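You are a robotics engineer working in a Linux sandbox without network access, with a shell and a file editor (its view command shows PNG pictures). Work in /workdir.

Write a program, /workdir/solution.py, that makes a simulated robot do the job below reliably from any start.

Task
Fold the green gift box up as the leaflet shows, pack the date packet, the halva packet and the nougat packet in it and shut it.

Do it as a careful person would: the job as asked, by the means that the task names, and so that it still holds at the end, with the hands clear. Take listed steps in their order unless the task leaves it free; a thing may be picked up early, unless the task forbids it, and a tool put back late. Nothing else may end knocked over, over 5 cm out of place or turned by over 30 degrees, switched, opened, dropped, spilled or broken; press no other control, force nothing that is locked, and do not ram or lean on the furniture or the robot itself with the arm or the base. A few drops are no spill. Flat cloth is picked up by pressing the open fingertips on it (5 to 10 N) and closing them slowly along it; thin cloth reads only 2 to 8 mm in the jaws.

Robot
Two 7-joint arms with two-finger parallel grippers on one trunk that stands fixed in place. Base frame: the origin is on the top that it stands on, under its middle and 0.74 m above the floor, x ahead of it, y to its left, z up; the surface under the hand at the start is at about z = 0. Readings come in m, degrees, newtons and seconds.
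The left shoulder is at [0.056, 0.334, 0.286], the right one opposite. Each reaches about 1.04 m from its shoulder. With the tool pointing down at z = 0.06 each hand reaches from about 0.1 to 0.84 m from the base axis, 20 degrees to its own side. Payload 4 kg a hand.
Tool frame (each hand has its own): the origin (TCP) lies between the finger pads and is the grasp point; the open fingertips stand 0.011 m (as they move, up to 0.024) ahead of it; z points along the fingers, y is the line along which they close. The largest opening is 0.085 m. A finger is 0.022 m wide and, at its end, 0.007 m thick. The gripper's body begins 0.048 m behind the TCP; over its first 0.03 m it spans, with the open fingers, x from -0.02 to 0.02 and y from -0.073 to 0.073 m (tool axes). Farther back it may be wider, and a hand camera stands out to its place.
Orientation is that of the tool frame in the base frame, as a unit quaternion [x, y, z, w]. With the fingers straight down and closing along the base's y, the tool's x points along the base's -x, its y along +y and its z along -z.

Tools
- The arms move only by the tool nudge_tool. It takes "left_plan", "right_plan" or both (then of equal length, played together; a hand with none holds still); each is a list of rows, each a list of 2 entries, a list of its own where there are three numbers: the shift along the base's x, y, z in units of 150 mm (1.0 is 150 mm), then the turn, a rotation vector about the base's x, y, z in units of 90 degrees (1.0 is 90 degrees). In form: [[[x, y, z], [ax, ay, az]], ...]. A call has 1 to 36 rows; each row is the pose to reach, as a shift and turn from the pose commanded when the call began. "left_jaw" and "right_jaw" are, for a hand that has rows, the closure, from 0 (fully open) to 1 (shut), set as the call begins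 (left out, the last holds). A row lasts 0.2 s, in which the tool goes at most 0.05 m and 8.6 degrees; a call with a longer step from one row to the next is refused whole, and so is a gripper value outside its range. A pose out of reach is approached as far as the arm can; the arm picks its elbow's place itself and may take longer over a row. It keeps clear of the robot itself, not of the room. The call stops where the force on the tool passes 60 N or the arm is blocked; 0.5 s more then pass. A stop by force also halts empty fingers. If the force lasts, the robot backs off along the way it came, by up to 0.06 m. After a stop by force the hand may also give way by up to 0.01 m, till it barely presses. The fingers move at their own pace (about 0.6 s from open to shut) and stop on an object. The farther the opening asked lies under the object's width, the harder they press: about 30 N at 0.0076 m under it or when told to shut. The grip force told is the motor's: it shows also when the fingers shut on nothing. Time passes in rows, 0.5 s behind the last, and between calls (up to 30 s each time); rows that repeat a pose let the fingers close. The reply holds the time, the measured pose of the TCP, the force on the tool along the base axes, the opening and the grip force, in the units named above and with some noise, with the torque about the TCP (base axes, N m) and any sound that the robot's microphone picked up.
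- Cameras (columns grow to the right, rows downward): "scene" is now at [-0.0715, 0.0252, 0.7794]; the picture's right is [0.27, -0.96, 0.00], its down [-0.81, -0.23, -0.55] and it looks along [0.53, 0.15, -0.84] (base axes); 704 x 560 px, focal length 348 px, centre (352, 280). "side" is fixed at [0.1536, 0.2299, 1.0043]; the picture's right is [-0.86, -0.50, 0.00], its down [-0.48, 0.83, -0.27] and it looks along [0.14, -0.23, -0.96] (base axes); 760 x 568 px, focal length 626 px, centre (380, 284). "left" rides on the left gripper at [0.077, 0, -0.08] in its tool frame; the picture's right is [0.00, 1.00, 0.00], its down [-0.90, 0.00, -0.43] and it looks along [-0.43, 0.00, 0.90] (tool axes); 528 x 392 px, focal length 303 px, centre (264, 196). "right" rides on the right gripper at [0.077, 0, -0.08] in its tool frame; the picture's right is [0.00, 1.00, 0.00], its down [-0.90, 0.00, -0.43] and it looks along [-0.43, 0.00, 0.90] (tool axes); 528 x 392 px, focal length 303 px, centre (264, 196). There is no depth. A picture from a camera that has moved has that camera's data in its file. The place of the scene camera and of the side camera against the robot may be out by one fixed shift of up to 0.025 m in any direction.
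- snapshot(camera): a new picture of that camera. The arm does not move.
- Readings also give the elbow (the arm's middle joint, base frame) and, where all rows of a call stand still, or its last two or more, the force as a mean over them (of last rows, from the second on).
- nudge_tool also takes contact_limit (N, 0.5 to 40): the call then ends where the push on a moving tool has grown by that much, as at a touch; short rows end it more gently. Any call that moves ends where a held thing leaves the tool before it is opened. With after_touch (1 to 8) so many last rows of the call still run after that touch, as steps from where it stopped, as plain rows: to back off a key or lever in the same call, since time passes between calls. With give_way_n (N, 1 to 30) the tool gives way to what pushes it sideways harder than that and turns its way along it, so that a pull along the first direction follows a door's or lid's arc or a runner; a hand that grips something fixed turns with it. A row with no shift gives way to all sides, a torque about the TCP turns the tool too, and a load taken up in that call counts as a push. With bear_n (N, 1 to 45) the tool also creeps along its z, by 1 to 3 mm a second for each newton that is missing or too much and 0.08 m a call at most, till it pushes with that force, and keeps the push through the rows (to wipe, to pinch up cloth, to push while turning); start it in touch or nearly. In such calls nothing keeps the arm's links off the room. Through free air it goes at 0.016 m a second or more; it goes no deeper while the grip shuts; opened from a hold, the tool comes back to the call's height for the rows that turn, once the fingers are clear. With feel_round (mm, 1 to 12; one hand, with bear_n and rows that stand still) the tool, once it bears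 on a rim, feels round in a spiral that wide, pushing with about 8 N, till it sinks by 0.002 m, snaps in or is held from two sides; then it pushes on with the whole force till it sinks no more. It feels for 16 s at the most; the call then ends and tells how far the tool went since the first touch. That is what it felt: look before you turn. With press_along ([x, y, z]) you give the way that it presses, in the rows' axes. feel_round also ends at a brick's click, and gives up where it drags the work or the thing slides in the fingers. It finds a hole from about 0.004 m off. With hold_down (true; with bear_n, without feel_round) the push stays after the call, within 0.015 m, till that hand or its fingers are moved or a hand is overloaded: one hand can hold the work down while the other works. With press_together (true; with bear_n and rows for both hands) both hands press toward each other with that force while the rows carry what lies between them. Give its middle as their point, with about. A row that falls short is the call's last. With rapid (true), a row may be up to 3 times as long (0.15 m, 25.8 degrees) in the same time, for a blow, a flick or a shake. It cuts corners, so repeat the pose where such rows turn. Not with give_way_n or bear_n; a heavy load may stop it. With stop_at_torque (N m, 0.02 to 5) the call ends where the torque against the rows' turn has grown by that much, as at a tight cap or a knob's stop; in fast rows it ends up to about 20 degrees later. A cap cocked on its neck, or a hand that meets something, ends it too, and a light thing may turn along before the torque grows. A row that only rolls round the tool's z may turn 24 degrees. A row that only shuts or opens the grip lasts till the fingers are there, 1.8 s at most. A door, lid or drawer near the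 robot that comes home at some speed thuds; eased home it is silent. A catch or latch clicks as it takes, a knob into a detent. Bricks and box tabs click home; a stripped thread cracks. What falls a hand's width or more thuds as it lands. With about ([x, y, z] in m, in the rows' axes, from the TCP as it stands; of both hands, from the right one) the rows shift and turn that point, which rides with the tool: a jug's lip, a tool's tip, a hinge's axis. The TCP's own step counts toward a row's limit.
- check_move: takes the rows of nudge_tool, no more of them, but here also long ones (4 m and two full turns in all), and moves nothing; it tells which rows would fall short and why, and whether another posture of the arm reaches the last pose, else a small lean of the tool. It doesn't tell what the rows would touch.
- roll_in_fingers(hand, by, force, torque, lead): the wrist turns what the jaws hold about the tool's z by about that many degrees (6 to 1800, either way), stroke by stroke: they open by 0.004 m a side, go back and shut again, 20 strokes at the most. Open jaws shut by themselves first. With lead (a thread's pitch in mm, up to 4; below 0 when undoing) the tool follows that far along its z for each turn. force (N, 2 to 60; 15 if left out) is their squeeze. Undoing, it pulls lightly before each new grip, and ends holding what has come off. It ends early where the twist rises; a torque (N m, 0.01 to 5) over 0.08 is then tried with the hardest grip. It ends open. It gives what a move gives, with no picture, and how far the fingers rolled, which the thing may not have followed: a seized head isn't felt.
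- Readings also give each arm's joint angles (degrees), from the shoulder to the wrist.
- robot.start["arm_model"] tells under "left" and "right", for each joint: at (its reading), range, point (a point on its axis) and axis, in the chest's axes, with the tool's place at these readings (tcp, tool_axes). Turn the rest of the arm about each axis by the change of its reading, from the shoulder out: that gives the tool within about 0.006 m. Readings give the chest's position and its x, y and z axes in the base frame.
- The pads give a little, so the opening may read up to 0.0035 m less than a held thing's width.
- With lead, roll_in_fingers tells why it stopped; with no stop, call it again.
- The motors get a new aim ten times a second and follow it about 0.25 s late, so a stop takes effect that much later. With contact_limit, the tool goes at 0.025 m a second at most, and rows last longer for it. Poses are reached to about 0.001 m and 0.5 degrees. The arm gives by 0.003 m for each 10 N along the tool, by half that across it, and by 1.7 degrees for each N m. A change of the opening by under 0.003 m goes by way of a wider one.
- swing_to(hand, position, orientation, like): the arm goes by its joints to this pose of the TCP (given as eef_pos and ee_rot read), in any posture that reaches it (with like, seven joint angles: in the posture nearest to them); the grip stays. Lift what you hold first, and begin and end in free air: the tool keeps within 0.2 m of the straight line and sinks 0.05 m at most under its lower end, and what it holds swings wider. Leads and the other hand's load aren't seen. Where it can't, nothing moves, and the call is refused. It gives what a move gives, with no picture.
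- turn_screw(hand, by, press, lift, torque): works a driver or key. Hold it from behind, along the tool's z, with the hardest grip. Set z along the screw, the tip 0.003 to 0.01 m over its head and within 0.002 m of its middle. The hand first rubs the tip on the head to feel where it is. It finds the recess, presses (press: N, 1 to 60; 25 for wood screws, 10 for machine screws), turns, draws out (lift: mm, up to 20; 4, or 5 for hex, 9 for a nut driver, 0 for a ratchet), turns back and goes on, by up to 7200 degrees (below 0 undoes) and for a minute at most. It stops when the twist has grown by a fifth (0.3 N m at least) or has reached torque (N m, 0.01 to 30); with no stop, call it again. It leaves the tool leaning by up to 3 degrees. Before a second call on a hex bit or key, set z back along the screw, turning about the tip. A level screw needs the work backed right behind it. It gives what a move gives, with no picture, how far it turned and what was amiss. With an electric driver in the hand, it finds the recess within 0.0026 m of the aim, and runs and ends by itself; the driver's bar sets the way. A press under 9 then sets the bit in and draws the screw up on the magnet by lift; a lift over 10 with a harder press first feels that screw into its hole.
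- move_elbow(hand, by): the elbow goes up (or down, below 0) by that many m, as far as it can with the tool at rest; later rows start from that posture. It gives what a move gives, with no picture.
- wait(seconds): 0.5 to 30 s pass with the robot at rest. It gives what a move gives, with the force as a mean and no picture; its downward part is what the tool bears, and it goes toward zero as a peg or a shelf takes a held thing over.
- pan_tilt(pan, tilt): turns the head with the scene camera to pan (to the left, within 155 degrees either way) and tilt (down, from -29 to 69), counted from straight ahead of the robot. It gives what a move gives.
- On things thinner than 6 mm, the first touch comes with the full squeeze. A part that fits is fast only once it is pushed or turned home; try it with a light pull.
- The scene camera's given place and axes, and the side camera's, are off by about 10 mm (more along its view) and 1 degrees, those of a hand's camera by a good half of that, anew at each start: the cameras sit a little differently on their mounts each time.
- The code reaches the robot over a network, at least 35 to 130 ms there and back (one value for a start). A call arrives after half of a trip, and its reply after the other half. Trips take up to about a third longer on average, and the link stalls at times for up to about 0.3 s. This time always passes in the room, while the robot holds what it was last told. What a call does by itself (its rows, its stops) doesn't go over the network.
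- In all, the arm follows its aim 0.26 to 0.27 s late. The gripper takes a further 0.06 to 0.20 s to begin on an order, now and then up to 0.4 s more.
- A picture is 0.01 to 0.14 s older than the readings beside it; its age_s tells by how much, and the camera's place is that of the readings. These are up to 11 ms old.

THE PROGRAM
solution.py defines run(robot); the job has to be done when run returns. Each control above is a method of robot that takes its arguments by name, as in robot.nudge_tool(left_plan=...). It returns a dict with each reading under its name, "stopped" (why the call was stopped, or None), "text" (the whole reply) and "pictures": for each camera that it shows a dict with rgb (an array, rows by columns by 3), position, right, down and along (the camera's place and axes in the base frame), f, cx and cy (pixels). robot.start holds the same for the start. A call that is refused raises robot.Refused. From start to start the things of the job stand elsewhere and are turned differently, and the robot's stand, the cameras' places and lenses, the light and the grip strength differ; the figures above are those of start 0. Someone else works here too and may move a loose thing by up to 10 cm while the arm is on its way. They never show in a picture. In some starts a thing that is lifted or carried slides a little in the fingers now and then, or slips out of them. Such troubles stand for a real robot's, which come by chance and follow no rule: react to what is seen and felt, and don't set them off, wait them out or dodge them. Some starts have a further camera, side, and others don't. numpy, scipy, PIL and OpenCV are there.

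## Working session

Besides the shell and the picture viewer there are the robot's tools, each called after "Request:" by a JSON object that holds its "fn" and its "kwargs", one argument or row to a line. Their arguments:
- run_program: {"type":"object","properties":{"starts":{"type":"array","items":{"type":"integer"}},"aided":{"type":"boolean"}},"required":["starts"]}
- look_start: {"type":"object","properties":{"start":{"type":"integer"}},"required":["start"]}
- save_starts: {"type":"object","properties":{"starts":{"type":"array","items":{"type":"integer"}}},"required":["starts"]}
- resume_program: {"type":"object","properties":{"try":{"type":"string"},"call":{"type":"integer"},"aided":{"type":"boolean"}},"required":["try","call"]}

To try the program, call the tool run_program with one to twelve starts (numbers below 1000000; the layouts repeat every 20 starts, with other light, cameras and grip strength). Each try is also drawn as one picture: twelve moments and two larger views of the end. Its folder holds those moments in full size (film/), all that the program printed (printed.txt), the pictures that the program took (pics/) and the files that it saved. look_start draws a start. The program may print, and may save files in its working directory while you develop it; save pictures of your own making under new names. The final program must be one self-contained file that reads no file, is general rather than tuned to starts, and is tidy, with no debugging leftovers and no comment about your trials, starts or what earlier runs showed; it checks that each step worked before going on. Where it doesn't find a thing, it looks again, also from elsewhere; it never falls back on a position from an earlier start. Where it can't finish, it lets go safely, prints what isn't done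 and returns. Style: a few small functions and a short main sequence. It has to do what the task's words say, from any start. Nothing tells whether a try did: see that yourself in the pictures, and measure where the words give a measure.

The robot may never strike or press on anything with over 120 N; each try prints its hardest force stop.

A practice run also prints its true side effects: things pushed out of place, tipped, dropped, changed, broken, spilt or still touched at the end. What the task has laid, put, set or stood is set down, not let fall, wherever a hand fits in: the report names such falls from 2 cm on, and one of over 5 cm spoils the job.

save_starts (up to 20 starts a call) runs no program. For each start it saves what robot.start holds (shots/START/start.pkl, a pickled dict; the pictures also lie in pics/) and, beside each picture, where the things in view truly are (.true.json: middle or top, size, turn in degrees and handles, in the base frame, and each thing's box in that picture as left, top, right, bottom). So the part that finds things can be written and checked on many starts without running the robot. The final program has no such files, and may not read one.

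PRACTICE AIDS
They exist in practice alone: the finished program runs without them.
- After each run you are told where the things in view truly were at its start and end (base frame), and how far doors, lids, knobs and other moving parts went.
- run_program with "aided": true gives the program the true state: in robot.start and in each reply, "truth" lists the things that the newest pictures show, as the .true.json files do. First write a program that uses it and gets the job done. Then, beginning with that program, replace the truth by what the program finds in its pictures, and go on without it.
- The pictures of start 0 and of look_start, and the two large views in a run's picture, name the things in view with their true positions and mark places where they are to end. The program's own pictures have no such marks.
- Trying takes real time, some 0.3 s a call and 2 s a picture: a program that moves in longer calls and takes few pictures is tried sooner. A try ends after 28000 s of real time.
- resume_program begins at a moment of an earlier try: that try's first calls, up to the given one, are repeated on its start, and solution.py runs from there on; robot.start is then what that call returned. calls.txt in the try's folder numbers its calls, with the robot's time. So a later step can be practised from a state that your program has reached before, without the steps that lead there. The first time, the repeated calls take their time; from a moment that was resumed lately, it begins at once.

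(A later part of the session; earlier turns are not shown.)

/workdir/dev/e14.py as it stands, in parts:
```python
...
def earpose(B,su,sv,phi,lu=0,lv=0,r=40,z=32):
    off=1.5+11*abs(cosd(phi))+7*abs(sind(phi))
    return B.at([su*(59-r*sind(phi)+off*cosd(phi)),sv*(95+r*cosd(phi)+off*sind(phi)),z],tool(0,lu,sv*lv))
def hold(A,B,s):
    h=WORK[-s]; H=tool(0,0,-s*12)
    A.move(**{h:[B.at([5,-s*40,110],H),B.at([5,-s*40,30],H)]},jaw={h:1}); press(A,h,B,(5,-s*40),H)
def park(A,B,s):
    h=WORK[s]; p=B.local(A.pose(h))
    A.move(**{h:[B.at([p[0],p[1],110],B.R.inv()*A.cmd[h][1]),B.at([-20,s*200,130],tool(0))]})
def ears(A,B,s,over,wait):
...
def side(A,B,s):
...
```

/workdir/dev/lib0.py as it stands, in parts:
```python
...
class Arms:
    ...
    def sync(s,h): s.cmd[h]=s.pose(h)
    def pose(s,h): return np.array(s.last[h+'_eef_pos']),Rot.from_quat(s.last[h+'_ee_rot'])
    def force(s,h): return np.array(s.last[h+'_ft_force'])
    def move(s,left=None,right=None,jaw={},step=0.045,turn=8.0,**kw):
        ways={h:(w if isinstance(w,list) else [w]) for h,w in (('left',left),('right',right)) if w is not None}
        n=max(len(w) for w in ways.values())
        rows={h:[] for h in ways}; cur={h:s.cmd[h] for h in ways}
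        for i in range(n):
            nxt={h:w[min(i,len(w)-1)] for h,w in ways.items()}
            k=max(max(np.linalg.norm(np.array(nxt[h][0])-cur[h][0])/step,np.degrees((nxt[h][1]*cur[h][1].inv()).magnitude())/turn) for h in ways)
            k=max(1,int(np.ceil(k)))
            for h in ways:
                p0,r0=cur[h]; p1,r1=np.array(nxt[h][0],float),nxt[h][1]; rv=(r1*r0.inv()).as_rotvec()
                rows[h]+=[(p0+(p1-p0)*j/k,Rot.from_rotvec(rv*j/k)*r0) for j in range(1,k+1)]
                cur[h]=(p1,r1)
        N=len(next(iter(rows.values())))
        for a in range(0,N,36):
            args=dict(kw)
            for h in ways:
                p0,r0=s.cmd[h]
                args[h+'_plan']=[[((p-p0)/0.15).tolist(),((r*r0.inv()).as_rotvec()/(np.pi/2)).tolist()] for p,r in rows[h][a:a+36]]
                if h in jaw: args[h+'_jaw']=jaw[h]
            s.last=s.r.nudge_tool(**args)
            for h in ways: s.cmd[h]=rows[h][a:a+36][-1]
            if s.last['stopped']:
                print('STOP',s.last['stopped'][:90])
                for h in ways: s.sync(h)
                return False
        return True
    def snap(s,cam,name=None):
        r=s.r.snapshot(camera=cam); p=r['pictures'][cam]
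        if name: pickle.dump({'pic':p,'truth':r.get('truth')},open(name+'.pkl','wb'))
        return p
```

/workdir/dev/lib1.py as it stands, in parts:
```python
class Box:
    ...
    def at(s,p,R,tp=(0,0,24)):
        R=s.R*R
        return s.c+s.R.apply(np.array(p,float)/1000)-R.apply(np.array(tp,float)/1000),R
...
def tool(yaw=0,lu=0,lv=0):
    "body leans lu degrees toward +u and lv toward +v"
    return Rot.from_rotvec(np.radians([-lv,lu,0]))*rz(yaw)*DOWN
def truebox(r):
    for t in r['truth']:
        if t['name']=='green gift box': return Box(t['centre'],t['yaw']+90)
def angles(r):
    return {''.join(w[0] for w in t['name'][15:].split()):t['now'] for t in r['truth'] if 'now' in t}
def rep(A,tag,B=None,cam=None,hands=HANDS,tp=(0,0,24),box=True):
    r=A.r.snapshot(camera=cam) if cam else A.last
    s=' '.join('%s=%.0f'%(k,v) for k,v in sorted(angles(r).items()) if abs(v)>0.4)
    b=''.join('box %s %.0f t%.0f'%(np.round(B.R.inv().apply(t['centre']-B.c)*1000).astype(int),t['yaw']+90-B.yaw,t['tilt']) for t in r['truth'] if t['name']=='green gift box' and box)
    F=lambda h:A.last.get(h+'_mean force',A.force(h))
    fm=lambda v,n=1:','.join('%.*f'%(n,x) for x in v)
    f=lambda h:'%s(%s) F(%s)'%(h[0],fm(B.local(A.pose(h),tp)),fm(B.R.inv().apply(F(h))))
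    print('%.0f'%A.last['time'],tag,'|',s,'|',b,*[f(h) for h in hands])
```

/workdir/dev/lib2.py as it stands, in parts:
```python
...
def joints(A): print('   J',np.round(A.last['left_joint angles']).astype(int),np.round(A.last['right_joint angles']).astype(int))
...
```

Request:
{"fn": "resume_program", "kwargs": {
  "try": "017_start0",
  "call": 36,
  "aided": true
}}

```text
start 0: the program ran to its end; ended at 149 s after 28 calls; force stops 0; side effects: gift box is still touched; picture: runs/018_start0/film.png
truly, at the start (base frame, m): green gift box middle [0.296, 0.107, 0.002], turned -93.0 degrees; date packet middle [0.484, 0.315, 0.011], turned 0.0 degrees; green gift box inside top [0.3, 0.107, 0.003], turned -93.0 degrees; halva packet middle [0.55, -0.092, 0.01], turned -25.0 degrees; nougat packet middle [0.166, -0.127, 0.01], turned -169.0 degrees; brass thumb nut middle [0.495, -0.205, 0.007], turned 0.0 degrees; green gift box right lid wing middle [0.466, -0.01, 0.002], turned to 0.0 degrees (shut 90.0, open 0.0); tea glass middle [0.42, -0.28, 0.038], turned 0.0 degrees; green gift box right back ear middle [0.376, -0.018, 0.002], turned to 0.0 degrees (shut 90.0, open 0.0); wooden handle bar middle [0.335, -0.2, 0.007], turned 0.0 degrees; tea glass middle [0.5, -0.285, 0.038], turned 0.0 degrees; green gift box right inner wall middle [0.286, -0.084, 0.002], turned to 0.0 degrees (shut 90.0, open 0.0); green gift box right wall top middle [0.287, -0.053, 0.002], turned to 0.0 degrees (shut 90.0, open 0.0); green gift box left lid wing middle [0.477, 0.206, 0.002], turned to 0.0 degrees (shut 90.0, open 0.0); green gift box right outer wall middle [0.289, -0.02, 0.002], turned to -0.0 degrees (shut 90.0, open 0.0); green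 gift box left back ear middle [0.388, 0.223, 0.002], turned to 0.0 degrees (shut 90.0, open 0.0)
truly, at the end (base frame, m): green gift box middle [0.296, 0.11, 0.002], turned -93.0 degrees; date packet middle [0.484, 0.315, 0.011], turned 0.0 degrees; green gift box inside top [0.3, 0.11, 0.003], turned -93.0 degrees; halva packet middle [0.55, -0.092, 0.01], turned -25.0 degrees; nougat packet middle [0.166, -0.127, 0.01], turned -169.0 degrees; green gift box back wall middle [0.362, 0.107, 0.03], turned to 75.8 degrees (shut 90.0, open 0.0); green gift box front wall middle [0.235, 0.113, 0.03], turned to 86.8 degrees (shut 90.0, open 0.0); green gift box right outer wall middle [0.29, -0.017, 0.002], turned to 0.1 degrees (shut 90.0, open 0.0); green gift box right back ear middle [0.356, -0.014, 0.028], turned to -0.6 degrees (shut 90.0, open 0.0); green gift box right front ear middle [0.224, -0.007, 0.029], turned to -12.5 degrees (shut 90.0, open 0.0); green gift box right wall top middle [0.288, -0.05, 0.002], turned to -0.0 degrees (shut 90.0, open 0.0); green gift box lid middle [0.407, 0.105, 0.101], turned to -27.6 degrees (shut 90.0, open 0.0); green gift box left lid wing middle [0.413, 0.213, 0.101], turned to -0.0 degrees (shut 90.0, open 0.0); green gift box right lid wing middle [0.403, -0.004, 0.101], turned to -0.0 degrees (shut 90.0, open 0.0); green gift box right inner wall middle [0.286, -0.081, 0.002], turned to -0.0 degrees (shut 90.0, open 0.0); green gift box left outer wall middle [0.302, 0.237, 0.002], turned to 0.1 degrees (shut 90.0, open 0.0)
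truly, parts that move: green gift box right lid wing turns from 90 (shut) to 0 (open) degrees: 0 at the start, 0 to 0 on the way, -0 at the end; green gift box right back ear turns from 90 (shut) to 0 (open) degrees: 0 at the start, -6.6 to 0 on the way, -0.6 at the end; green gift box right inner wall turns from 90 (shut) to 0 (open) degrees: 0 at the start, 0 to 0 on the way, -0 at the end; green gift box right wall top turns from 90 (shut) to 0 (open) degrees: 0 at the start, 0 to 0 on the way, -0 at the end; green gift box left lid wing turns from 90 (shut) to 0 (open) degrees: 0 at the start, 0 to 0 on the way, -0 at the end; green gift box right outer wall turns from 90 (shut) to 0 (open) degrees: -0 at the start, -0 to 0.1 on the way, 0.1 at the end; green gift box left back ear turns from 90 (shut) to 0 (open) degrees: 0 at the start, -6.6 to 0 on the way, -0.6 at the end; green gift box tuck flap turns from 90 (shut) to 0 (open) degrees: 3.2 at the start, 0.4 to 3.2 on the way, 0.4 at the end
104 over | bw=76 fw=87 l=-28 lbe=-1 lfe=-13 rbe=-1 rfe=-13 | box [0 1 2] 0 t0 l(-7.5,85.7,106.6) F(-1.9,-0.1,0.6)
111 free | bw=76 fw=87 l=-28 lfe=-13 rbe=-1 rfe=-13 | box [0 1 2] 0 t0 l(-21.6,143.2,166.2) F(0.4,1.2,-1.0)
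113 behind | bw=76 fw=87 l=-28 lbe=-1 rbe=-1 rfe=-13 | box [0 1 2] 0 t0 l(109.3,152.0,104.3) F(0.3,0.2,-0.4)
   J [-65  70 -82 115  38  51 154] [ 41  41 -19 114  22  17 102]
116 over | bw=76 fw=87 l=-28 lbe=-1 rbe=-1 rfe=-13 | box [0 1 2] 0 t0 l(41.8,78.4,105.6) F(-0.0,0.4,0.2)
123 free | bw=76 fw=87 l=-28 lbe=-1 rbe=-1 rfe=-12 | box [0 1 2] 0 t0 l(33.3,153.2,164.7) F(0.1,-0.2,0.5)
131 handover w55.8 | bw=76 fw=87 l=-28 lbe=-1 rbe=-1 rfe=-12 | box [0 1 2] 0 t0 l(14.7,239.8,69.3) F(-0.1,0.6,-0.4)
133 80 w55.8 | bw=76 fw=87 l=-28 rbe=-1 rfe=-12 | box [0 2 2] 0 t0 l(14.2,139.0,172.9) F(-0.7,1.5,-0.2)
136 turned w55.8 | bw=76 fw=87 l=-28 rbe=-1 rfe=-12 | box [1 2 2] 0 t0 l(15.6,163.4,167.6) F(-1.1,0.2,-0.1)
   J [-68  43 -98 127  35  58 134] [ 41  41 -19 114  22  16 102]
139 75 w55.8 | bw=76 fw=87 l=-28 lbe=-1 rbe=-1 rfe=-12 | box [1 2 2] 0 t0 l(15.6,97.3,139.6) F(0.2,-1.0,0.0)
140 105 w55.8 | bw=76 fw=87 l=-28 lbe=-1 lfe=-12 rbe=-1 rfe=-12 | box [1 2 2] 0 t0 l(15.1,95.5,116.2) F(0.4,0.5,-0.3)
141 125 w46.1 | bw=76 fw=87 l=-28 lbe=-1 lfe=-12 rbe=-1 rfe=-12 | box [1 2 2] 0 t0 l(14.9,88.8,106.5) F(0.2,0.3,-0.5)
142 145 w37.0 | bw=76 fw=87 lbe=-1 lfe=-12 rbe=-1 rfe=-12 | box [1 2 2] 0 t0 l(14.4,93.9,95.2) F(0.8,-0.3,-0.2)
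143 160 w27.1 | bw=76 fw=87 lbe=-1 lfe=-12 rbe=-1 rfe=-12 | box [1 2 2] 0 t0 l(15.1,99.3,88.9) F(0.1,0.1,0.3)
144 172 w17.9 | bw=76 fw=87 lbe=-1 lfe=-12 rbe=-1 rfe=-12 | box [1 2 2] 0 t0 l(15.9,103.5,87.8) F(0.8,0.0,-0.7)
146 shut w0.2 | bw=76 fw=87 lbe=-1 lfe=-12 rbe=-1 rfe=-12 | box [1 2 2] 0 t0 l(15.0,106.9,86.0) F(-0.1,0.3,-0.4)
: [40.7, 41.4, -19.4, 114.4, 22.4, 16.4, 101.7]
right_elbow: [0.2727, -0.1555, 0.6036]
left joints allow a turn about the tool's z of: [110.0, -360.0]
chest position: [-0.0003, -0.0001, 0.2857]
chest axes: [[1.0, 0.0, 0.0004], [0.0, 1.0, 0.0001], [-0.0004, -0.0001, 1.0]]
head pan, tilt: [15.9, 56.9]
147 open w34.8 | bw=76 fw=87 lbe=-1 lfe=-12 rbe=-1 rfe=-12 | box [1 2 2] 0 t0 l(15.0,106.9,86.2) F(-0.1,0.1,0.2)
148 up w34.8 | bw=76 fw=87 l=-28 rbe=-1 rfe=-12 | box [1 2 2] 0 t0 l(14.4,105.2,175.1) F(-0.2,0.1,0.1)
```

```bash
cd /workdir/runs/018_start0; head -12 printed.txt; ls pics film
```

```text
104 over | bw=76 fw=87 l=-28 lbe=-1 lfe=-13 rbe=-1 rfe=-13 | box [0 1 2] 0 t0 l(-7.5,85.7,106.6) F(-1.9,-0.1,0.6)
111 free | bw=76 fw=87 l=-28 lfe=-13 rbe=-1 rfe=-13 | box [0 1 2] 0 t0 l(-21.6,143.2,166.2) F(0.4,1.2,-1.0)
113 behind | bw=76 fw=87 l=-28 lbe=-1 rbe=-1 rfe=-13 | box [0 1 2] 0 t0 l(109.3,152.0,104.3) F(0.3,0.2,-0.4)
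   J [-65  70 -82 115  38  51 154] [ 41  41 -19 114  22  17 102]
116 over | bw=76 fw=87 l=-28 lbe=-1 rbe=-1 rfe=-13 | box [0 1 2] 0 t0 l(41.8,78.4,105.6) F(-0.0,0.4,0.2)
123 free | bw=76 fw=87 l=-28 lbe=-1 rbe=-1 rfe=-12 | box [0 1 2] 0 t0 l(33.3,153.2,164.7) F(0.1,-0.2,0.5)
131 handover w55.8 | bw=76 fw=87 l=-28 lbe=-1 rbe=-1 rfe=-12 | box [0 1 2] 0 t0 l(14.7,239.8,69.3) F(-0.1,0.6,-0.4)
133 80 w55.8 | bw=76 fw=87 l=-28 rbe=-1 rfe=-12 | box [0 2 2] 0 t0 l(14.2,139.0,172.9) F(-0.7,1.5,-0.2)
136 turned w55.8 | bw=76 fw=87 l=-28 rbe=-1 rfe=-12 | box [1 2 2] 0 t0 l(15.6,163.4,167.6) F(-1.1,0.2,-0.1)
   J [-68  43 -98 127  35  58 134] [ 41  41 -19 114  22  16 102]
139 75 w55.8 | bw=76 fw=87 l=-28 lbe=-1 rbe=-1 rfe=-12 | box [1 2 2] 0 t0 l(15.6,97.3,139.6) F(0.2,-1.0,0.0)
140 105 w55.8 | bw=76 fw=87 l=-28 lbe=-1 lfe=-12 rbe=-1 rfe=-12 | box [1 2 2] 0 t0 l(15.1,95.5,116.2) F(0.4,0.5,-0.3)
film:
00_49s.png
01_54s.png
02_66s.png
03_71s.png
04_84s.png
05_94s.png
06_109s.png
07_116s.png
08_123s.png
09_131s.png
10_147s.png
11_149s.png

pics:
084_left.json
084_left.png
085_side.json
085_side.png
```

```bash
cd /workdir/dev; python3 - <<'E'
s=open('lib0.py').read()
s=s.replace("""                return False
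        return True""","""                return False
            for h in ways:
                e=np.linalg.norm(s.pose(h)[0]-s.cmd[h][0])*1000
                if e>4+0.9*np.linalg.norm(s.force(h)):
                    print('OFF',h,round(e),[l for l in s.last['text'].split('\\n') if not l.startswith(('left_','right_','chest','head','time'))]); raise SystemExit
        return True""").replace("raise SystemExit","raise Halt")
s+="class Halt(Exception): pass\n"
open('lib0.py','w').write(s)
E
cat > tail.py <<'E'
_run=run
def run(robot):
    try: _run(robot)
    except Halt: robot.snapshot(camera='side')
E
cat > mk.sh <<'E'
#!/bin/sh
cd /workdir/dev; cat lib0.py lib1.py lib2.py "$@" tail.py > ../solution.py; python3 -m py_compile ../solution.py
E
chmod +x mk.sh; ./mk.sh e14.py; sed -n 36,42p ../runs/018_start0/calls.txt; python3 - <<'E'
import pickle
s=pickle.load(open('/workdir/shots/0/start.pkl','rb')); m=s['arm_model']
for h in m:
    print(h, type(m[h]))
    print(m[h])
E
```

```text
36 88.1 s nudge_tool
37 93.5 s nudge_tool
38 95.5 s nudge_tool
39 97.3 s nudge_tool
40 98.2 s nudge_tool
41 99.8 s nudge_tool
42 101.9 s nudge_tool
left <class 'dict'>
{'at': [-43.83, 30.95, -69.51, 91.46, 29.49, 78.29, 150.84], 'range': [[-175.0, 175.0], [-126.0, 126.0], [-175.0, 175.0], [2.0, 145.0], [-175.0, 175.0], [-117.0, 117.0], [-175.0, 175.0]], 'point': [[0.06, 0.33, -0.1283], [0.0563, 0.3339, 0.0], [0.1299, 0.4134, 0.1805], [0.2058, 0.4832, 0.364], [0.382, 0.3787, 0.325], [0.4725, 0.328, 0.3036], [0.4727, 0.3278, 0.1361]], 'axis': [[0.0, 0.0, -1.0], [-0.6925, 0.7214, 0.0], [0.371, 0.3562, 0.8576], [0.3371, 0.8089, -0.4817], [0.8556, -0.4767, -0.2019], [0.4869, 0.8735, 0.0005], [0.0012, -0.0001, -1.0]], 'slides': [False, False, False, False, False, False, False], 'tcp': [0.4728,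 0.3278, -0.0059], 'tool_axes': [[-1.0, -0.0004, -0.0012], [-0.0004, 1.0, -0.0001], [0.0012, -0.0001, -1.0]]}
right <class 'dict'>
{'at': [7.98, 24.08, -30.54, 90.71, 12.85, 68.71, 138.99], 'range': [[-175.0, 175.0], [-126.0, 126.0], [-175.0, 175.0], [2.0, 145.0], [-175.0, 175.0], [-117.0, 117.0], [-175.0, 175.0]], 'point': [[0.06, -0.33, -0.1283], [0.0607, -0.3353, 0.0], [0.1466, -0.3297, 0.1921], [0.228, -0.3128, 0.3855], [0.3708, -0.1803, 0.3112], [0.4452, -0.1154, 0.2728], [0.4451, -0.1152, 0.1053]], 'axis': [[0.0, 0.0, 1.0], [-0.1388, 0.9903, 0.0], [-0.4041, -0.0566, -0.913], [-0.5789, 0.7886, 0.2073], [-0.7032, -0.6115, 0.3628], [-0.6562, 0.7546, 0.0], [-0.0002, -0.0002, 1.0]], 'slides': [False, False, False, False, False, False, False], 'tcp': [0.4452, -0.1152, -0.0367], 'tool_axes': [[-1.0, 0.0, -0.0002], [0.0, 1.0, 0.0002], [0.0002, 0.0002, -1.0]]}
```

Request:
{"fn": "resume_program", "kwargs": {
  "try": "017_start0",
  "call": 36,
  "aided": true
}}

```text
start 0: the program ran to its end; ended at 94 s after 2 calls; force stops 0; side effects: none; picture: runs/019_start0/film.png
truly, at the start (base frame, m): green gift box middle [0.296, 0.107, 0.002], turned -93.0 degrees; date packet middle [0.484, 0.315, 0.011], turned 0.0 degrees; green gift box inside top [0.3, 0.107, 0.003], turned -93.0 degrees; halva packet middle [0.55, -0.092, 0.01], turned -25.0 degrees; nougat packet middle [0.166, -0.127, 0.01], turned -169.0 degrees; brass thumb nut middle [0.495, -0.205, 0.007], turned 0.0 degrees; green gift box right lid wing middle [0.466, -0.01, 0.002], turned to 0.0 degrees (shut 90.0, open 0.0); tea glass middle [0.42, -0.28, 0.038], turned 0.0 degrees; green gift box right back ear middle [0.376, -0.018, 0.002], turned to 0.0 degrees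 (shut 90.0, open 0.0); wooden handle bar middle [0.335, -0.2, 0.007], turned 0.0 degrees; tea glass middle [0.5, -0.285, 0.038], turned 0.0 degrees; green gift box right inner wall middle [0.286, -0.084, 0.002], turned to 0.0 degrees (shut 90.0, open 0.0); green gift box right wall top middle [0.287, -0.053, 0.002], turned to 0.0 degrees (shut 90.0, open 0.0); green gift box left lid wing middle [0.477, 0.206, 0.002], turned to 0.0 degrees (shut 90.0, open 0.0); green gift box right outer wall middle [0.289, -0.02, 0.002], turned to -0.0 degrees (shut 90.0, open 0.0); green gift box left back ear middle [0.388, 0.223, 0.002], turned to 0.0 degrees (shut 90.0, open 0.0)
truly, at the end (base frame, m): green gift box middle [0.295, 0.108, 0.002], turned -93.0 degrees; date packet middle [0.484, 0.315, 0.011], turned 0.0 degrees; green gift box inside top [0.299, 0.108, 0.003], turned -93.0 degrees; halva packet middle [0.55, -0.092, 0.01], turned -25.0 degrees; nougat packet middle [0.166, -0.127, 0.01], turned -169.0 degrees; green gift box front wall middle [0.234, 0.111, 0.03], turned to 86.8 degrees (shut 90.0, open 0.0); green gift box back wall middle [0.361, 0.105, 0.03], turned to 75.8 degrees (shut 90.0, open 0.0); green gift box lid middle [0.406, 0.102, 0.101], turned to -27.6 degrees (shut 90.0, open 0.0); green gift box right front ear middle [0.222, -0.008, 0.029], turned to -12.6 degrees (shut 90.0, open 0.0); green gift box left front ear middle [0.235, 0.232, 0.029], turned to -12.6 degrees (shut 90.0, open 0.0); green gift box right lid wing middle [0.401, -0.006, 0.102], turned to -0.0 degrees (shut 90.0, open 0.0); green gift box right outer wall middle [0.288, -0.019, 0.002], turned to 0.1 degrees (shut 90.0, open 0.0); green gift box left inner wall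 middle [0.305, 0.3, 0.002], turned to -0.0 degrees (shut 90.0, open 0.0); green gift box right back ear middle [0.354, -0.016, 0.028], turned to -0.7 degrees (shut 90.0, open 0.0); green gift box left lid wing middle [0.413, 0.211, 0.102], turned to -0.0 degrees (shut 90.0, open 0.0); green gift box left outer wall middle [0.301, 0.236, 0.002], turned to 0.1 degrees (shut 90.0, open 0.0)
truly, parts that move: green gift box right lid wing turns from 90 (shut) to 0 (open) degrees: 0 at the start, 0 to 0 on the way, -0 at the end; green gift box right back ear turns from 90 (shut) to 0 (open) degrees: 0 at the start, -0.7 to 0 on the way, -0.7 at the end; green gift box right inner wall turns from 90 (shut) to 0 (open) degrees: 0 at the start, 0 to 0 on the way, 0 at the end; green gift box right wall top turns from 90 (shut) to 0 (open) degrees: 0 at the start, 0 to 0 on the way, 0 at the end; green gift box left lid wing turns from 90 (shut) to 0 (open) degrees: 0 at the start, 0 to 0 on the way, -0 at the end; green gift box right outer wall turns from 90 (shut) to 0 (open) degrees: -0 at the start, -0 to 0.1 on the way, 0.1 at the end; green gift box left back ear turns from 90 (shut) to 0 (open) degrees: 0 at the start, -0.7 to 0 on the way, -0.7 at the end; green gift box front wall turns from 90 (shut) to 0 (open) degrees: 86.8 at the start, 86.8 to 86.8 on the way, 86.8 at the end
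OFF right 12 ["left joints allow a turn about the tool's z of: [90.0, -360.0]", "right joints allow a turn about the tool's z of: [330.0, -110.0]"]
```

```bash
cd /workdir/dev; cat > lay.py <<'E'
import json,glob,numpy as np
def layouts():
    L=[]
    for n in range(20):
        T={}
        for f in sorted(glob.glob(f'/workdir/shots/{n}/pics/*.true.json')):
            d=json.load(open(f)); d=d if isinstance(d,list) else d['things']
            for t in d:
                if 'centre' in t: T[t['name']+('' if t['name'].startswith(('green gift','date','halva','nougat','box l')) else str(t['centre']))]=t
        L.append(T)
    return L
if __name__=='__main__':
  for n,T in enumerate(layouts()):
    b=T['green gift box']; c=np.array(b['centre'][:2]); a=np.radians(b['yaw']+90); R=np.array([[np.cos(a),np.sin(a)],[-np.sin(a),np.cos(a)]])
    f=lambda k:'%4d,%4d'%tuple(R@(np.array(T[k]['centre'][:2])-c)*1000) if k in T else '    ?    '
    bar=[t for k,t in T.items() if k.startswith('wooden h')]
    print('%2d (%.3f %.3f %3d)'%(n,*c,b['yaw']+90),'d',f('date packet'),'h',f('halva packet'),'n',f('nougat packet'),'leaf',T['box leaflet']['centre'][:2] if 'box leaflet' in T else '', 'bar',bar[0]['centre'][:2] if bar else '')
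E
python3 lay.py
```

```text
 0 (0.296 0.107  -3) d  176, 217 h  264,-185 n -117,-240 leaf  bar [0.335, -0.2]
 1 (0.323 0.088 -15) d  100, 280 h  278,-136 n -123,-223 leaf  bar [0.335, -0.2]
 2 (0.288 0.086  -1) d  255, 230 h  161,-187 n -193,-230 leaf  bar [0.335, -0.2]
 3 (0.285 0.133   8) d  236, 171 h  131,-227 n -187,-202 leaf [0.7, 0.107] bar [0.335, -0.2]
 4 (0.302 0.065  26) d  346,  70 h   69,-243 n -189,  63 leaf  bar [0.335, -0.2]
 5 (0.334 0.067   9) d  273, 210 h  177,-213 n -180, -98 leaf [0.717, 0.12] bar 
 6 (0.326 0.113   2) d  133, 205 h  211,-227 n -220, -84 leaf  bar [0.335, -0.2]
 7 (0.347 0.102  32) d  301, 133 h  104,-234 n -210, 131 leaf  bar 
 8 (0.302 0.120 -17) d  185, 277 h  255,-185 n   77,-245 leaf  bar [0.335, -0.2]
 9 (0.291 0.194  18) d  260, 143 h -232, -41 n  -88,-223 leaf  bar [0.335, -0.1]
10 (0.250 0.214 -20) d  208, 256 h  242,-188 n   -3,-274 leaf  bar 
11 (0.312 0.048   3) d  152, 275 h  122,-168 n -249,-151 leaf  bar [0.335, -0.2]
12 (0.315 0.125   1) d  222, 163 h  197,-259 n -205,-139 leaf  bar 
13 (0.352 0.124  33) d  301, 157 h  115,-195 n -253,  90 leaf  bar [0.335, -0.1]
14 (0.325 0.358 -26) d  152, 265 h  232,-202 n -158,-269 leaf  bar [0.335, 0.0]
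15 (0.278 0.127  27) d  334,  19 h   62,-285 n -223,-155 leaf [0.701, 0.033] bar 
16 (0.297 0.141  -9) d  149, 206 h  207,-238 n -123,-241 leaf  bar [0.335, -0.2]
17 (0.266 0.274 -24) d  104, 217 h  283,-156 n   79,-313 leaf  bar [0.285, -0.1]
18 (0.262 0.147  28) d  308,  97 h  123,-243 n   57,-293 leaf  bar [0.335, -0.15]
19 (0.325 0.076 -11) d  148, 277 h  246,-150 n -184,-239 leaf  bar [0.335, -0.2]
```

View /workdir/v/m0.png

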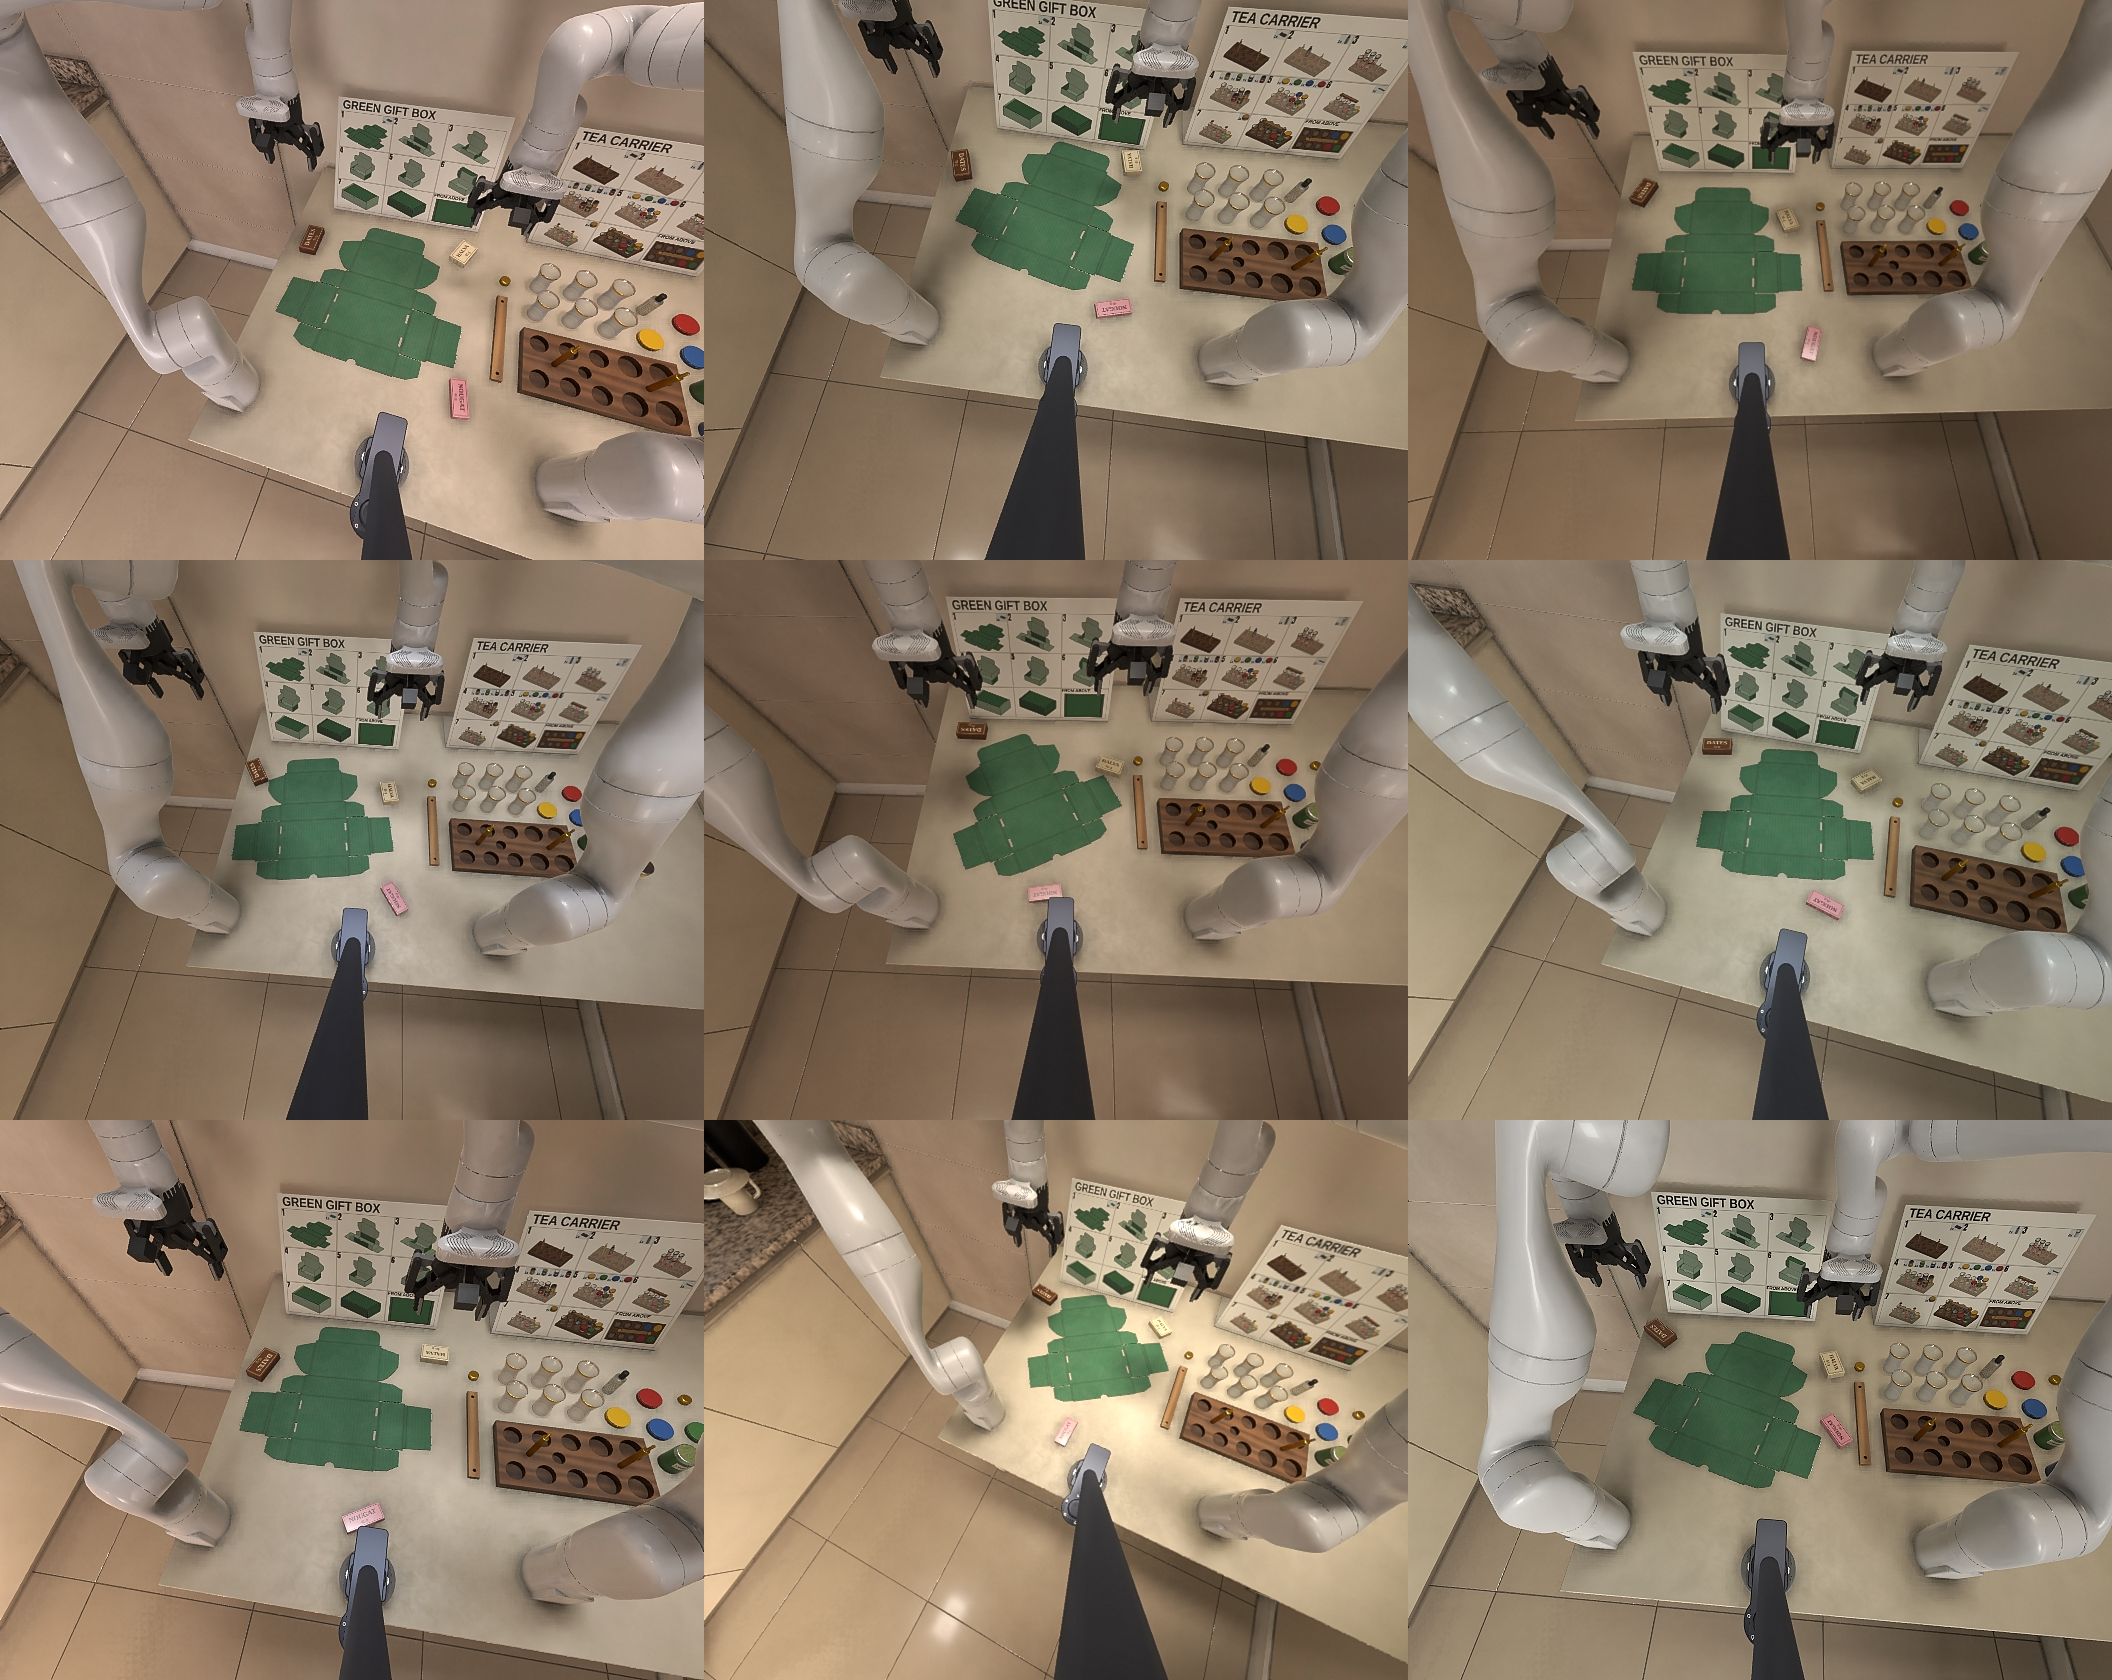

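```bash
cd /workdir/dev; python3 - <<'E'
s=open('lib0.py').read()
s=s.replace("if e>4+","if check and e>4+").replace("turn=8.0,**kw","turn=8.0,check=True,**kw")
s=s.replace("    def snap(","""    def fresh(s,**up):
        for h,d in up.items(): s.move(**{h:(s.cmd[h][0]+[0,0,d],s.cmd[h][1])},check=False); s.sync(h)
    def snap(""")
open('lib0.py','w').write(s)
s=open('lib1.py').read()
s=s.replace("if abs(v)>0.4)","if abs(v-PREV.get(k,0))>1.5); PREV.update({k:v for k,v in angles(r).items() if abs(v-PREV.get(k,0))>1.5})").replace("def rep(","PREV={}\ndef rep(")
open('lib1.py','w').write(s)
s=open('e14.py').read()
s=s[:s.index('def run')]
open('lib3.py','w').write(s)
open('e14.py','w').write('''def run(robot):
    A=Arms(robot); B=truebox(robot.start); A.fresh(right=.03)
    A.move(right=B.at([-25,0,110],tool(0)),left=[B.at([250,200,150],tool(90)),B.at([80,230,150],tool(0))]); park(A,B,-1)
    hold(A,B,-1); ears(A,B,-1,(140,150),(4,4)); side(A,B,-1); A.snap('side')
''')
E
sed -i 's/H=tool(0,0,-s\*12)/H=tool(0,6,-s*12)/; s/\[5,-s\*40/[10,-s*30/g; s/(5,-s\*40)/(10,-s*30)/' lib3.py; ./mk.sh lib3.py e14.py
```

```text
(no output)
```

Request:
{"fn": "resume_program", "kwargs": {
  "try": "017_start0",
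  "call": 36,
  "aided": true
}}

```text
start 0: the program ran to its end; ended at 151 s after 29 calls; force stops 0; side effects: none; picture: runs/020_start0/film.png
truly, at the start (base frame, m): green gift box middle [0.296, 0.107, 0.002], turned -93.0 degrees; date packet middle [0.484, 0.315, 0.011], turned 0.0 degrees; green gift box inside top [0.3, 0.107, 0.003], turned -93.0 degrees; halva packet middle [0.55, -0.092, 0.01], turned -25.0 degrees; nougat packet middle [0.166, -0.127, 0.01], turned -169.0 degrees; brass thumb nut middle [0.495, -0.205, 0.007], turned 0.0 degrees; green gift box right lid wing middle [0.466, -0.01, 0.002], turned to 0.0 degrees (shut 90.0, open 0.0); tea glass middle [0.42, -0.28, 0.038], turned 0.0 degrees; green gift box right back ear middle [0.376, -0.018, 0.002], turned to 0.0 degrees (shut 90.0, open 0.0); wooden handle bar middle [0.335, -0.2, 0.007], turned 0.0 degrees; tea glass middle [0.5, -0.285, 0.038], turned 0.0 degrees; green gift box right inner wall middle [0.286, -0.084, 0.002], turned to 0.0 degrees (shut 90.0, open 0.0); green gift box right wall top middle [0.287, -0.053, 0.002], turned to 0.0 degrees (shut 90.0, open 0.0); green gift box left lid wing middle [0.477, 0.206, 0.002], turned to 0.0 degrees (shut 90.0, open 0.0); green gift box right outer wall middle [0.289, -0.02, 0.002], turned to -0.0 degrees (shut 90.0, open 0.0); green gift box left back ear middle [0.388, 0.223, 0.002], turned to 0.0 degrees (shut 90.0, open 0.0)
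truly, at the end (base frame, m): green gift box middle [0.337, 0.16, 0.002], turned -94.0 degrees; date packet middle [0.484, 0.315, 0.011], turned 0.0 degrees; green gift box inside top [0.341, 0.16, 0.003], turned -94.0 degrees; halva packet middle [0.55, -0.092, 0.01], turned -25.0 degrees; nougat packet middle [0.166, -0.127, 0.01], turned -169.0 degrees; green gift box front wall middle [0.276, 0.165, 0.03], turned to 85.8 degrees (shut 90.0, open 0.0); green gift box back wall middle [0.405, 0.155, 0.029], turned to 70.4 degrees (shut 90.0, open 0.0); green gift box right front ear middle [0.271, 0.044, 0.03], turned to 10.5 degrees (shut 90.0, open 0.0); green gift box right outer wall middle [0.327, 0.033, 0.002], turned to 0.6 degrees (shut 90.0, open 0.0); green gift box right wall top middle [0.324, 0.001, 0.002], turned to 0.8 degrees (shut 90.0, open 0.0); green gift box right inner wall middle [0.322, -0.031, 0.003], turned to 0.1 degrees (shut 90.0, open 0.0); green gift box right back ear middle [0.396, 0.034, 0.028], turned to -0.7 degrees (shut 90.0, open 0.0); green gift box left front ear middle [0.28, 0.285, 0.029], turned to -12.6 degrees (shut 90.0, open 0.0); green gift box left outer wall middle [0.347, 0.287, 0.002], turned to 0.0 degrees (shut 90.0, open 0.0); green gift box lid middle [0.458, 0.151, 0.095], turned to -28.6 degrees (shut 90.0, open 0.0); green gift box left back ear middle [0.415, 0.275, 0.028], turned to -0.7 degrees (shut 90.0, open 0.0)
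truly, parts that move: green gift box right lid wing turns from 90 (shut) to 0 (open) degrees: 0 at the start, 0 to 0 on the way, -0 at the end; green gift box right back ear turns from 90 (shut) to 0 (open) degrees: 0 at the start, -0.7 to 0 on the way, -0.7 at the end; green gift box right inner wall turns from 90 (shut) to 0 (open) degrees: 0 at the start, 0 to 0.1 on the way, 0.1 at the end; green gift box right wall top turns from 90 (shut) to 0 (open) degrees: 0 at the start, 0 to 0.9 on the way, 0.8 at the end; green gift box left lid wing turns from 90 (shut) to 0 (open) degrees: 0 at the start, 0 to 0 on the way, -0 at the end; green gift box right outer wall turns from 90 (shut) to 0 (open) degrees: -0 at the start, -0 to 2 on the way, 0.6 at the end; green gift box left back ear turns from 90 (shut) to 0 (open) degrees: 0 at the start, -0.7 to 0 on the way, -0.7 at the end; green gift box front wall turns from 90 (shut) to 0 (open) degrees: 86.8 at the start, 85.8 to 90.1 on the way, 85.8 at the end
STOP stopped in row 9 (right hand): the arm was blocked; the commanded pose is now the measured
106 over | bw=73 fw=90 l=-28 lfe=-13 rfe=12 | box [21 21  2] 7 t0 r(-29.7,-114.3,33.1) F(-1.3,0.7,1.0)
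112 free | fw=87 | box [33 32  2] 9 t0 r(-39.1,-132.2,91.0) F(-1.1,0.3,0.7)
115 behind |  | box [33 32  2] 9 t0 r(96.5,-141.0,29.0) F(0.3,0.1,-0.2)
   J [ -6  42 -41 131  45  20 112] [-19  55 -47 129  34  -4 133]
118 over |  | box [33 32  2] 9 t0 r(25.0,-66.9,31.8) F(0.3,0.6,-0.4)
124 free |  | box [33 32  2] 9 t0 r(19.5,-140.2,90.1) F(0.1,0.0,-0.3)
132 handover w56.5 |  | box [33 32  2] 9 t0 r(-1.6,-227.2,-4.4) F(-0.0,0.5,0.3)
135 80 w56.5 |  | box [33 32  2] 9 t0 r(-0.5,-127.9,98.0) F(0.7,0.4,-0.3)
138 turned w56.5 |  | box [33 32  2] 9 t0 r(-0.1,-151.7,94.6) F(0.1,-0.1,0.0)
   J [ -6  42 -41 131  45  20 112] [  0  30 -56 129  39  26  93]
140 75 w56.5 |  | box [33 32  2] 9 t0 r(-0.5,-85.3,64.9) F(0.2,0.6,0.4)
141 105 w58.6 |  | box [35 35  3] 7 t1 r(-1.5,-84.9,45.5) F(-0.5,-2.8,6.4)
143 125 w49.4 | fw=90 rfe=25 | box [40 49  2] 1 t1 r(0.1,-76.5,35.0) F(1.5,-2.6,6.2)
144 145 w43.1 | bw=71 fw=86 rfe=31 row=2 | box [39 51  4] 0 t1 r(2.2,-78.3,27.0) F(3.2,1.2,10.9)
STOP stopped in row 2 (right hand): the held thing left the tool; the commanded pose is now the
146 160 w29.0 | rfe=9 | box [39 51  2] 0 t0 r(-0.4,-85.7,14.0) F(0.3,1.3,-0.1)
147 172 w17.8 |  | box [39 51  2] 0 t0 r(-0.2,-90.6,13.0) F(-0.2,-0.4,-0.7)
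148 shut w0.2 | rfe=10 | box [39 54  2] -1 t0 r(-0.5,-94.5,11.2) F(-0.2,-0.0,-0.4)
[30.1, 45.2, -38.5, 111.5, 43.8, 39.0, 80.9]
right_elbow: [0.3193, -0.1893, 0.5865]
right joints allow a turn about the tool's z of: [360.0, -120.0]
chest position: [-0.0002, -0.0001, 0.2857]
chest axes: [[1.0, 0.0, 0.0], [0.0, 1.0, 0.0], [0.0, 0.0, 1.0]]
head pan, tilt: [15.9, 56.9]
stops so far: 1
150 open w34.8 |  | box [39 54  2] -1 t0 r(-0.5,-94.5,11.1) F(-0.0,-0.0,-0.1)
151 up w34.8 |  | box [39 54  2] -1 t0 r(-0.7,-93.2,100.3) F(0.8,-0.8,-0.5)
```

```bash
cd /workdir/runs/020_start0; sed -n 36,47p calls.txt; ls film; python3 -c "
from PIL import Image
import glob
f=sorted(glob.glob('film/*.png'))
print(f)
ims=[Image.open(x) for x in f[4:8]]
print(ims[0].size)
W=Image.new('RGB',(ims[0].width*2,ims[0].height*2))
for i,m in enumerate(ims): W.paste(m,(i%2*m.width,i//2*m.height))
W.save('/workdir/v/a.png')"
```

```text
36 88.1 s nudge_tool
37 89.1 s nudge_tool
38 94.5 s nudge_tool
39 96.3 s nudge_tool
40 98.5 s nudge_tool
41 99.3 s nudge_tool
42 101.0 s nudge_tool
43 102.7 s nudge_tool
44 105.6 s nudge_tool
45 110.2 s wait
46 112.1 s nudge_tool
47 114.7 s nudge_tool
00_86s.png
01_95s.png
02_101s.png
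03_101s.png
04_110s.png
05_118s.png
06_124s.png
07_132s.png
08_140s.png
09_140s.png
10_148s.png
11_151s.png
['film/00_86s.png', 'film/01_95s.png', 'film/02_101s.png', 'film/03_101s.png', 'film/04_110s.png', 'film/05_118s.png', 'film/06_124s.png', 'film/07_132s.png', 'film/08_140s.png', 'film/09_140s.png', 'film/10_148s.png', 'film/11_151s.png']
(640, 400)
```

View /workdir/v/a.png

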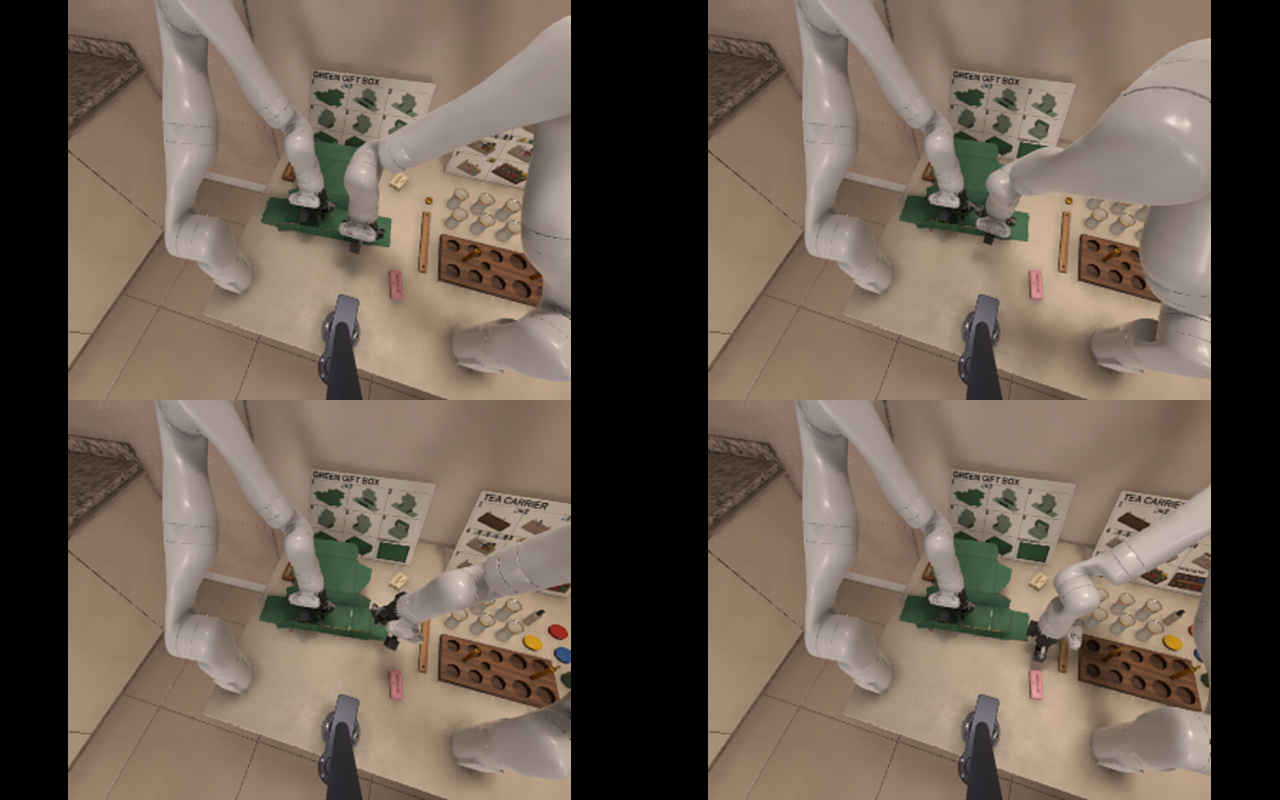

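```bash
cd /workdir/dev; cat > e15.py <<'E'
def run(robot):
    A=Arms(robot); B=truebox(robot.start); A.fresh(right=.03)
    A.move(right=B.at([-25,0,110],tool(0)),left=[B.at([250,200,150],tool(90)),B.at([80,230,150],tool(0))]); park(A,B,-1)
    hold(A,B,-1); rep(A,'hold',B); s=-1; h='right'
    A.move(**{h:[B.at([-95,s*135,100],tool(0)),B.at([-95,s*135,32],tool(0))]},jaw={h:1}); rep(A,'pre',B); joints(A); A.snap('left')
    for p in (0,25,50,75,100): A.move(right=earpose(B,-1,s,p),step=0.02); rep(A,p,B); joints(A)
    A.snap('left'); A.snap('right')
E
./mk.sh lib3.py e15.py
```

```text
(no output)
```

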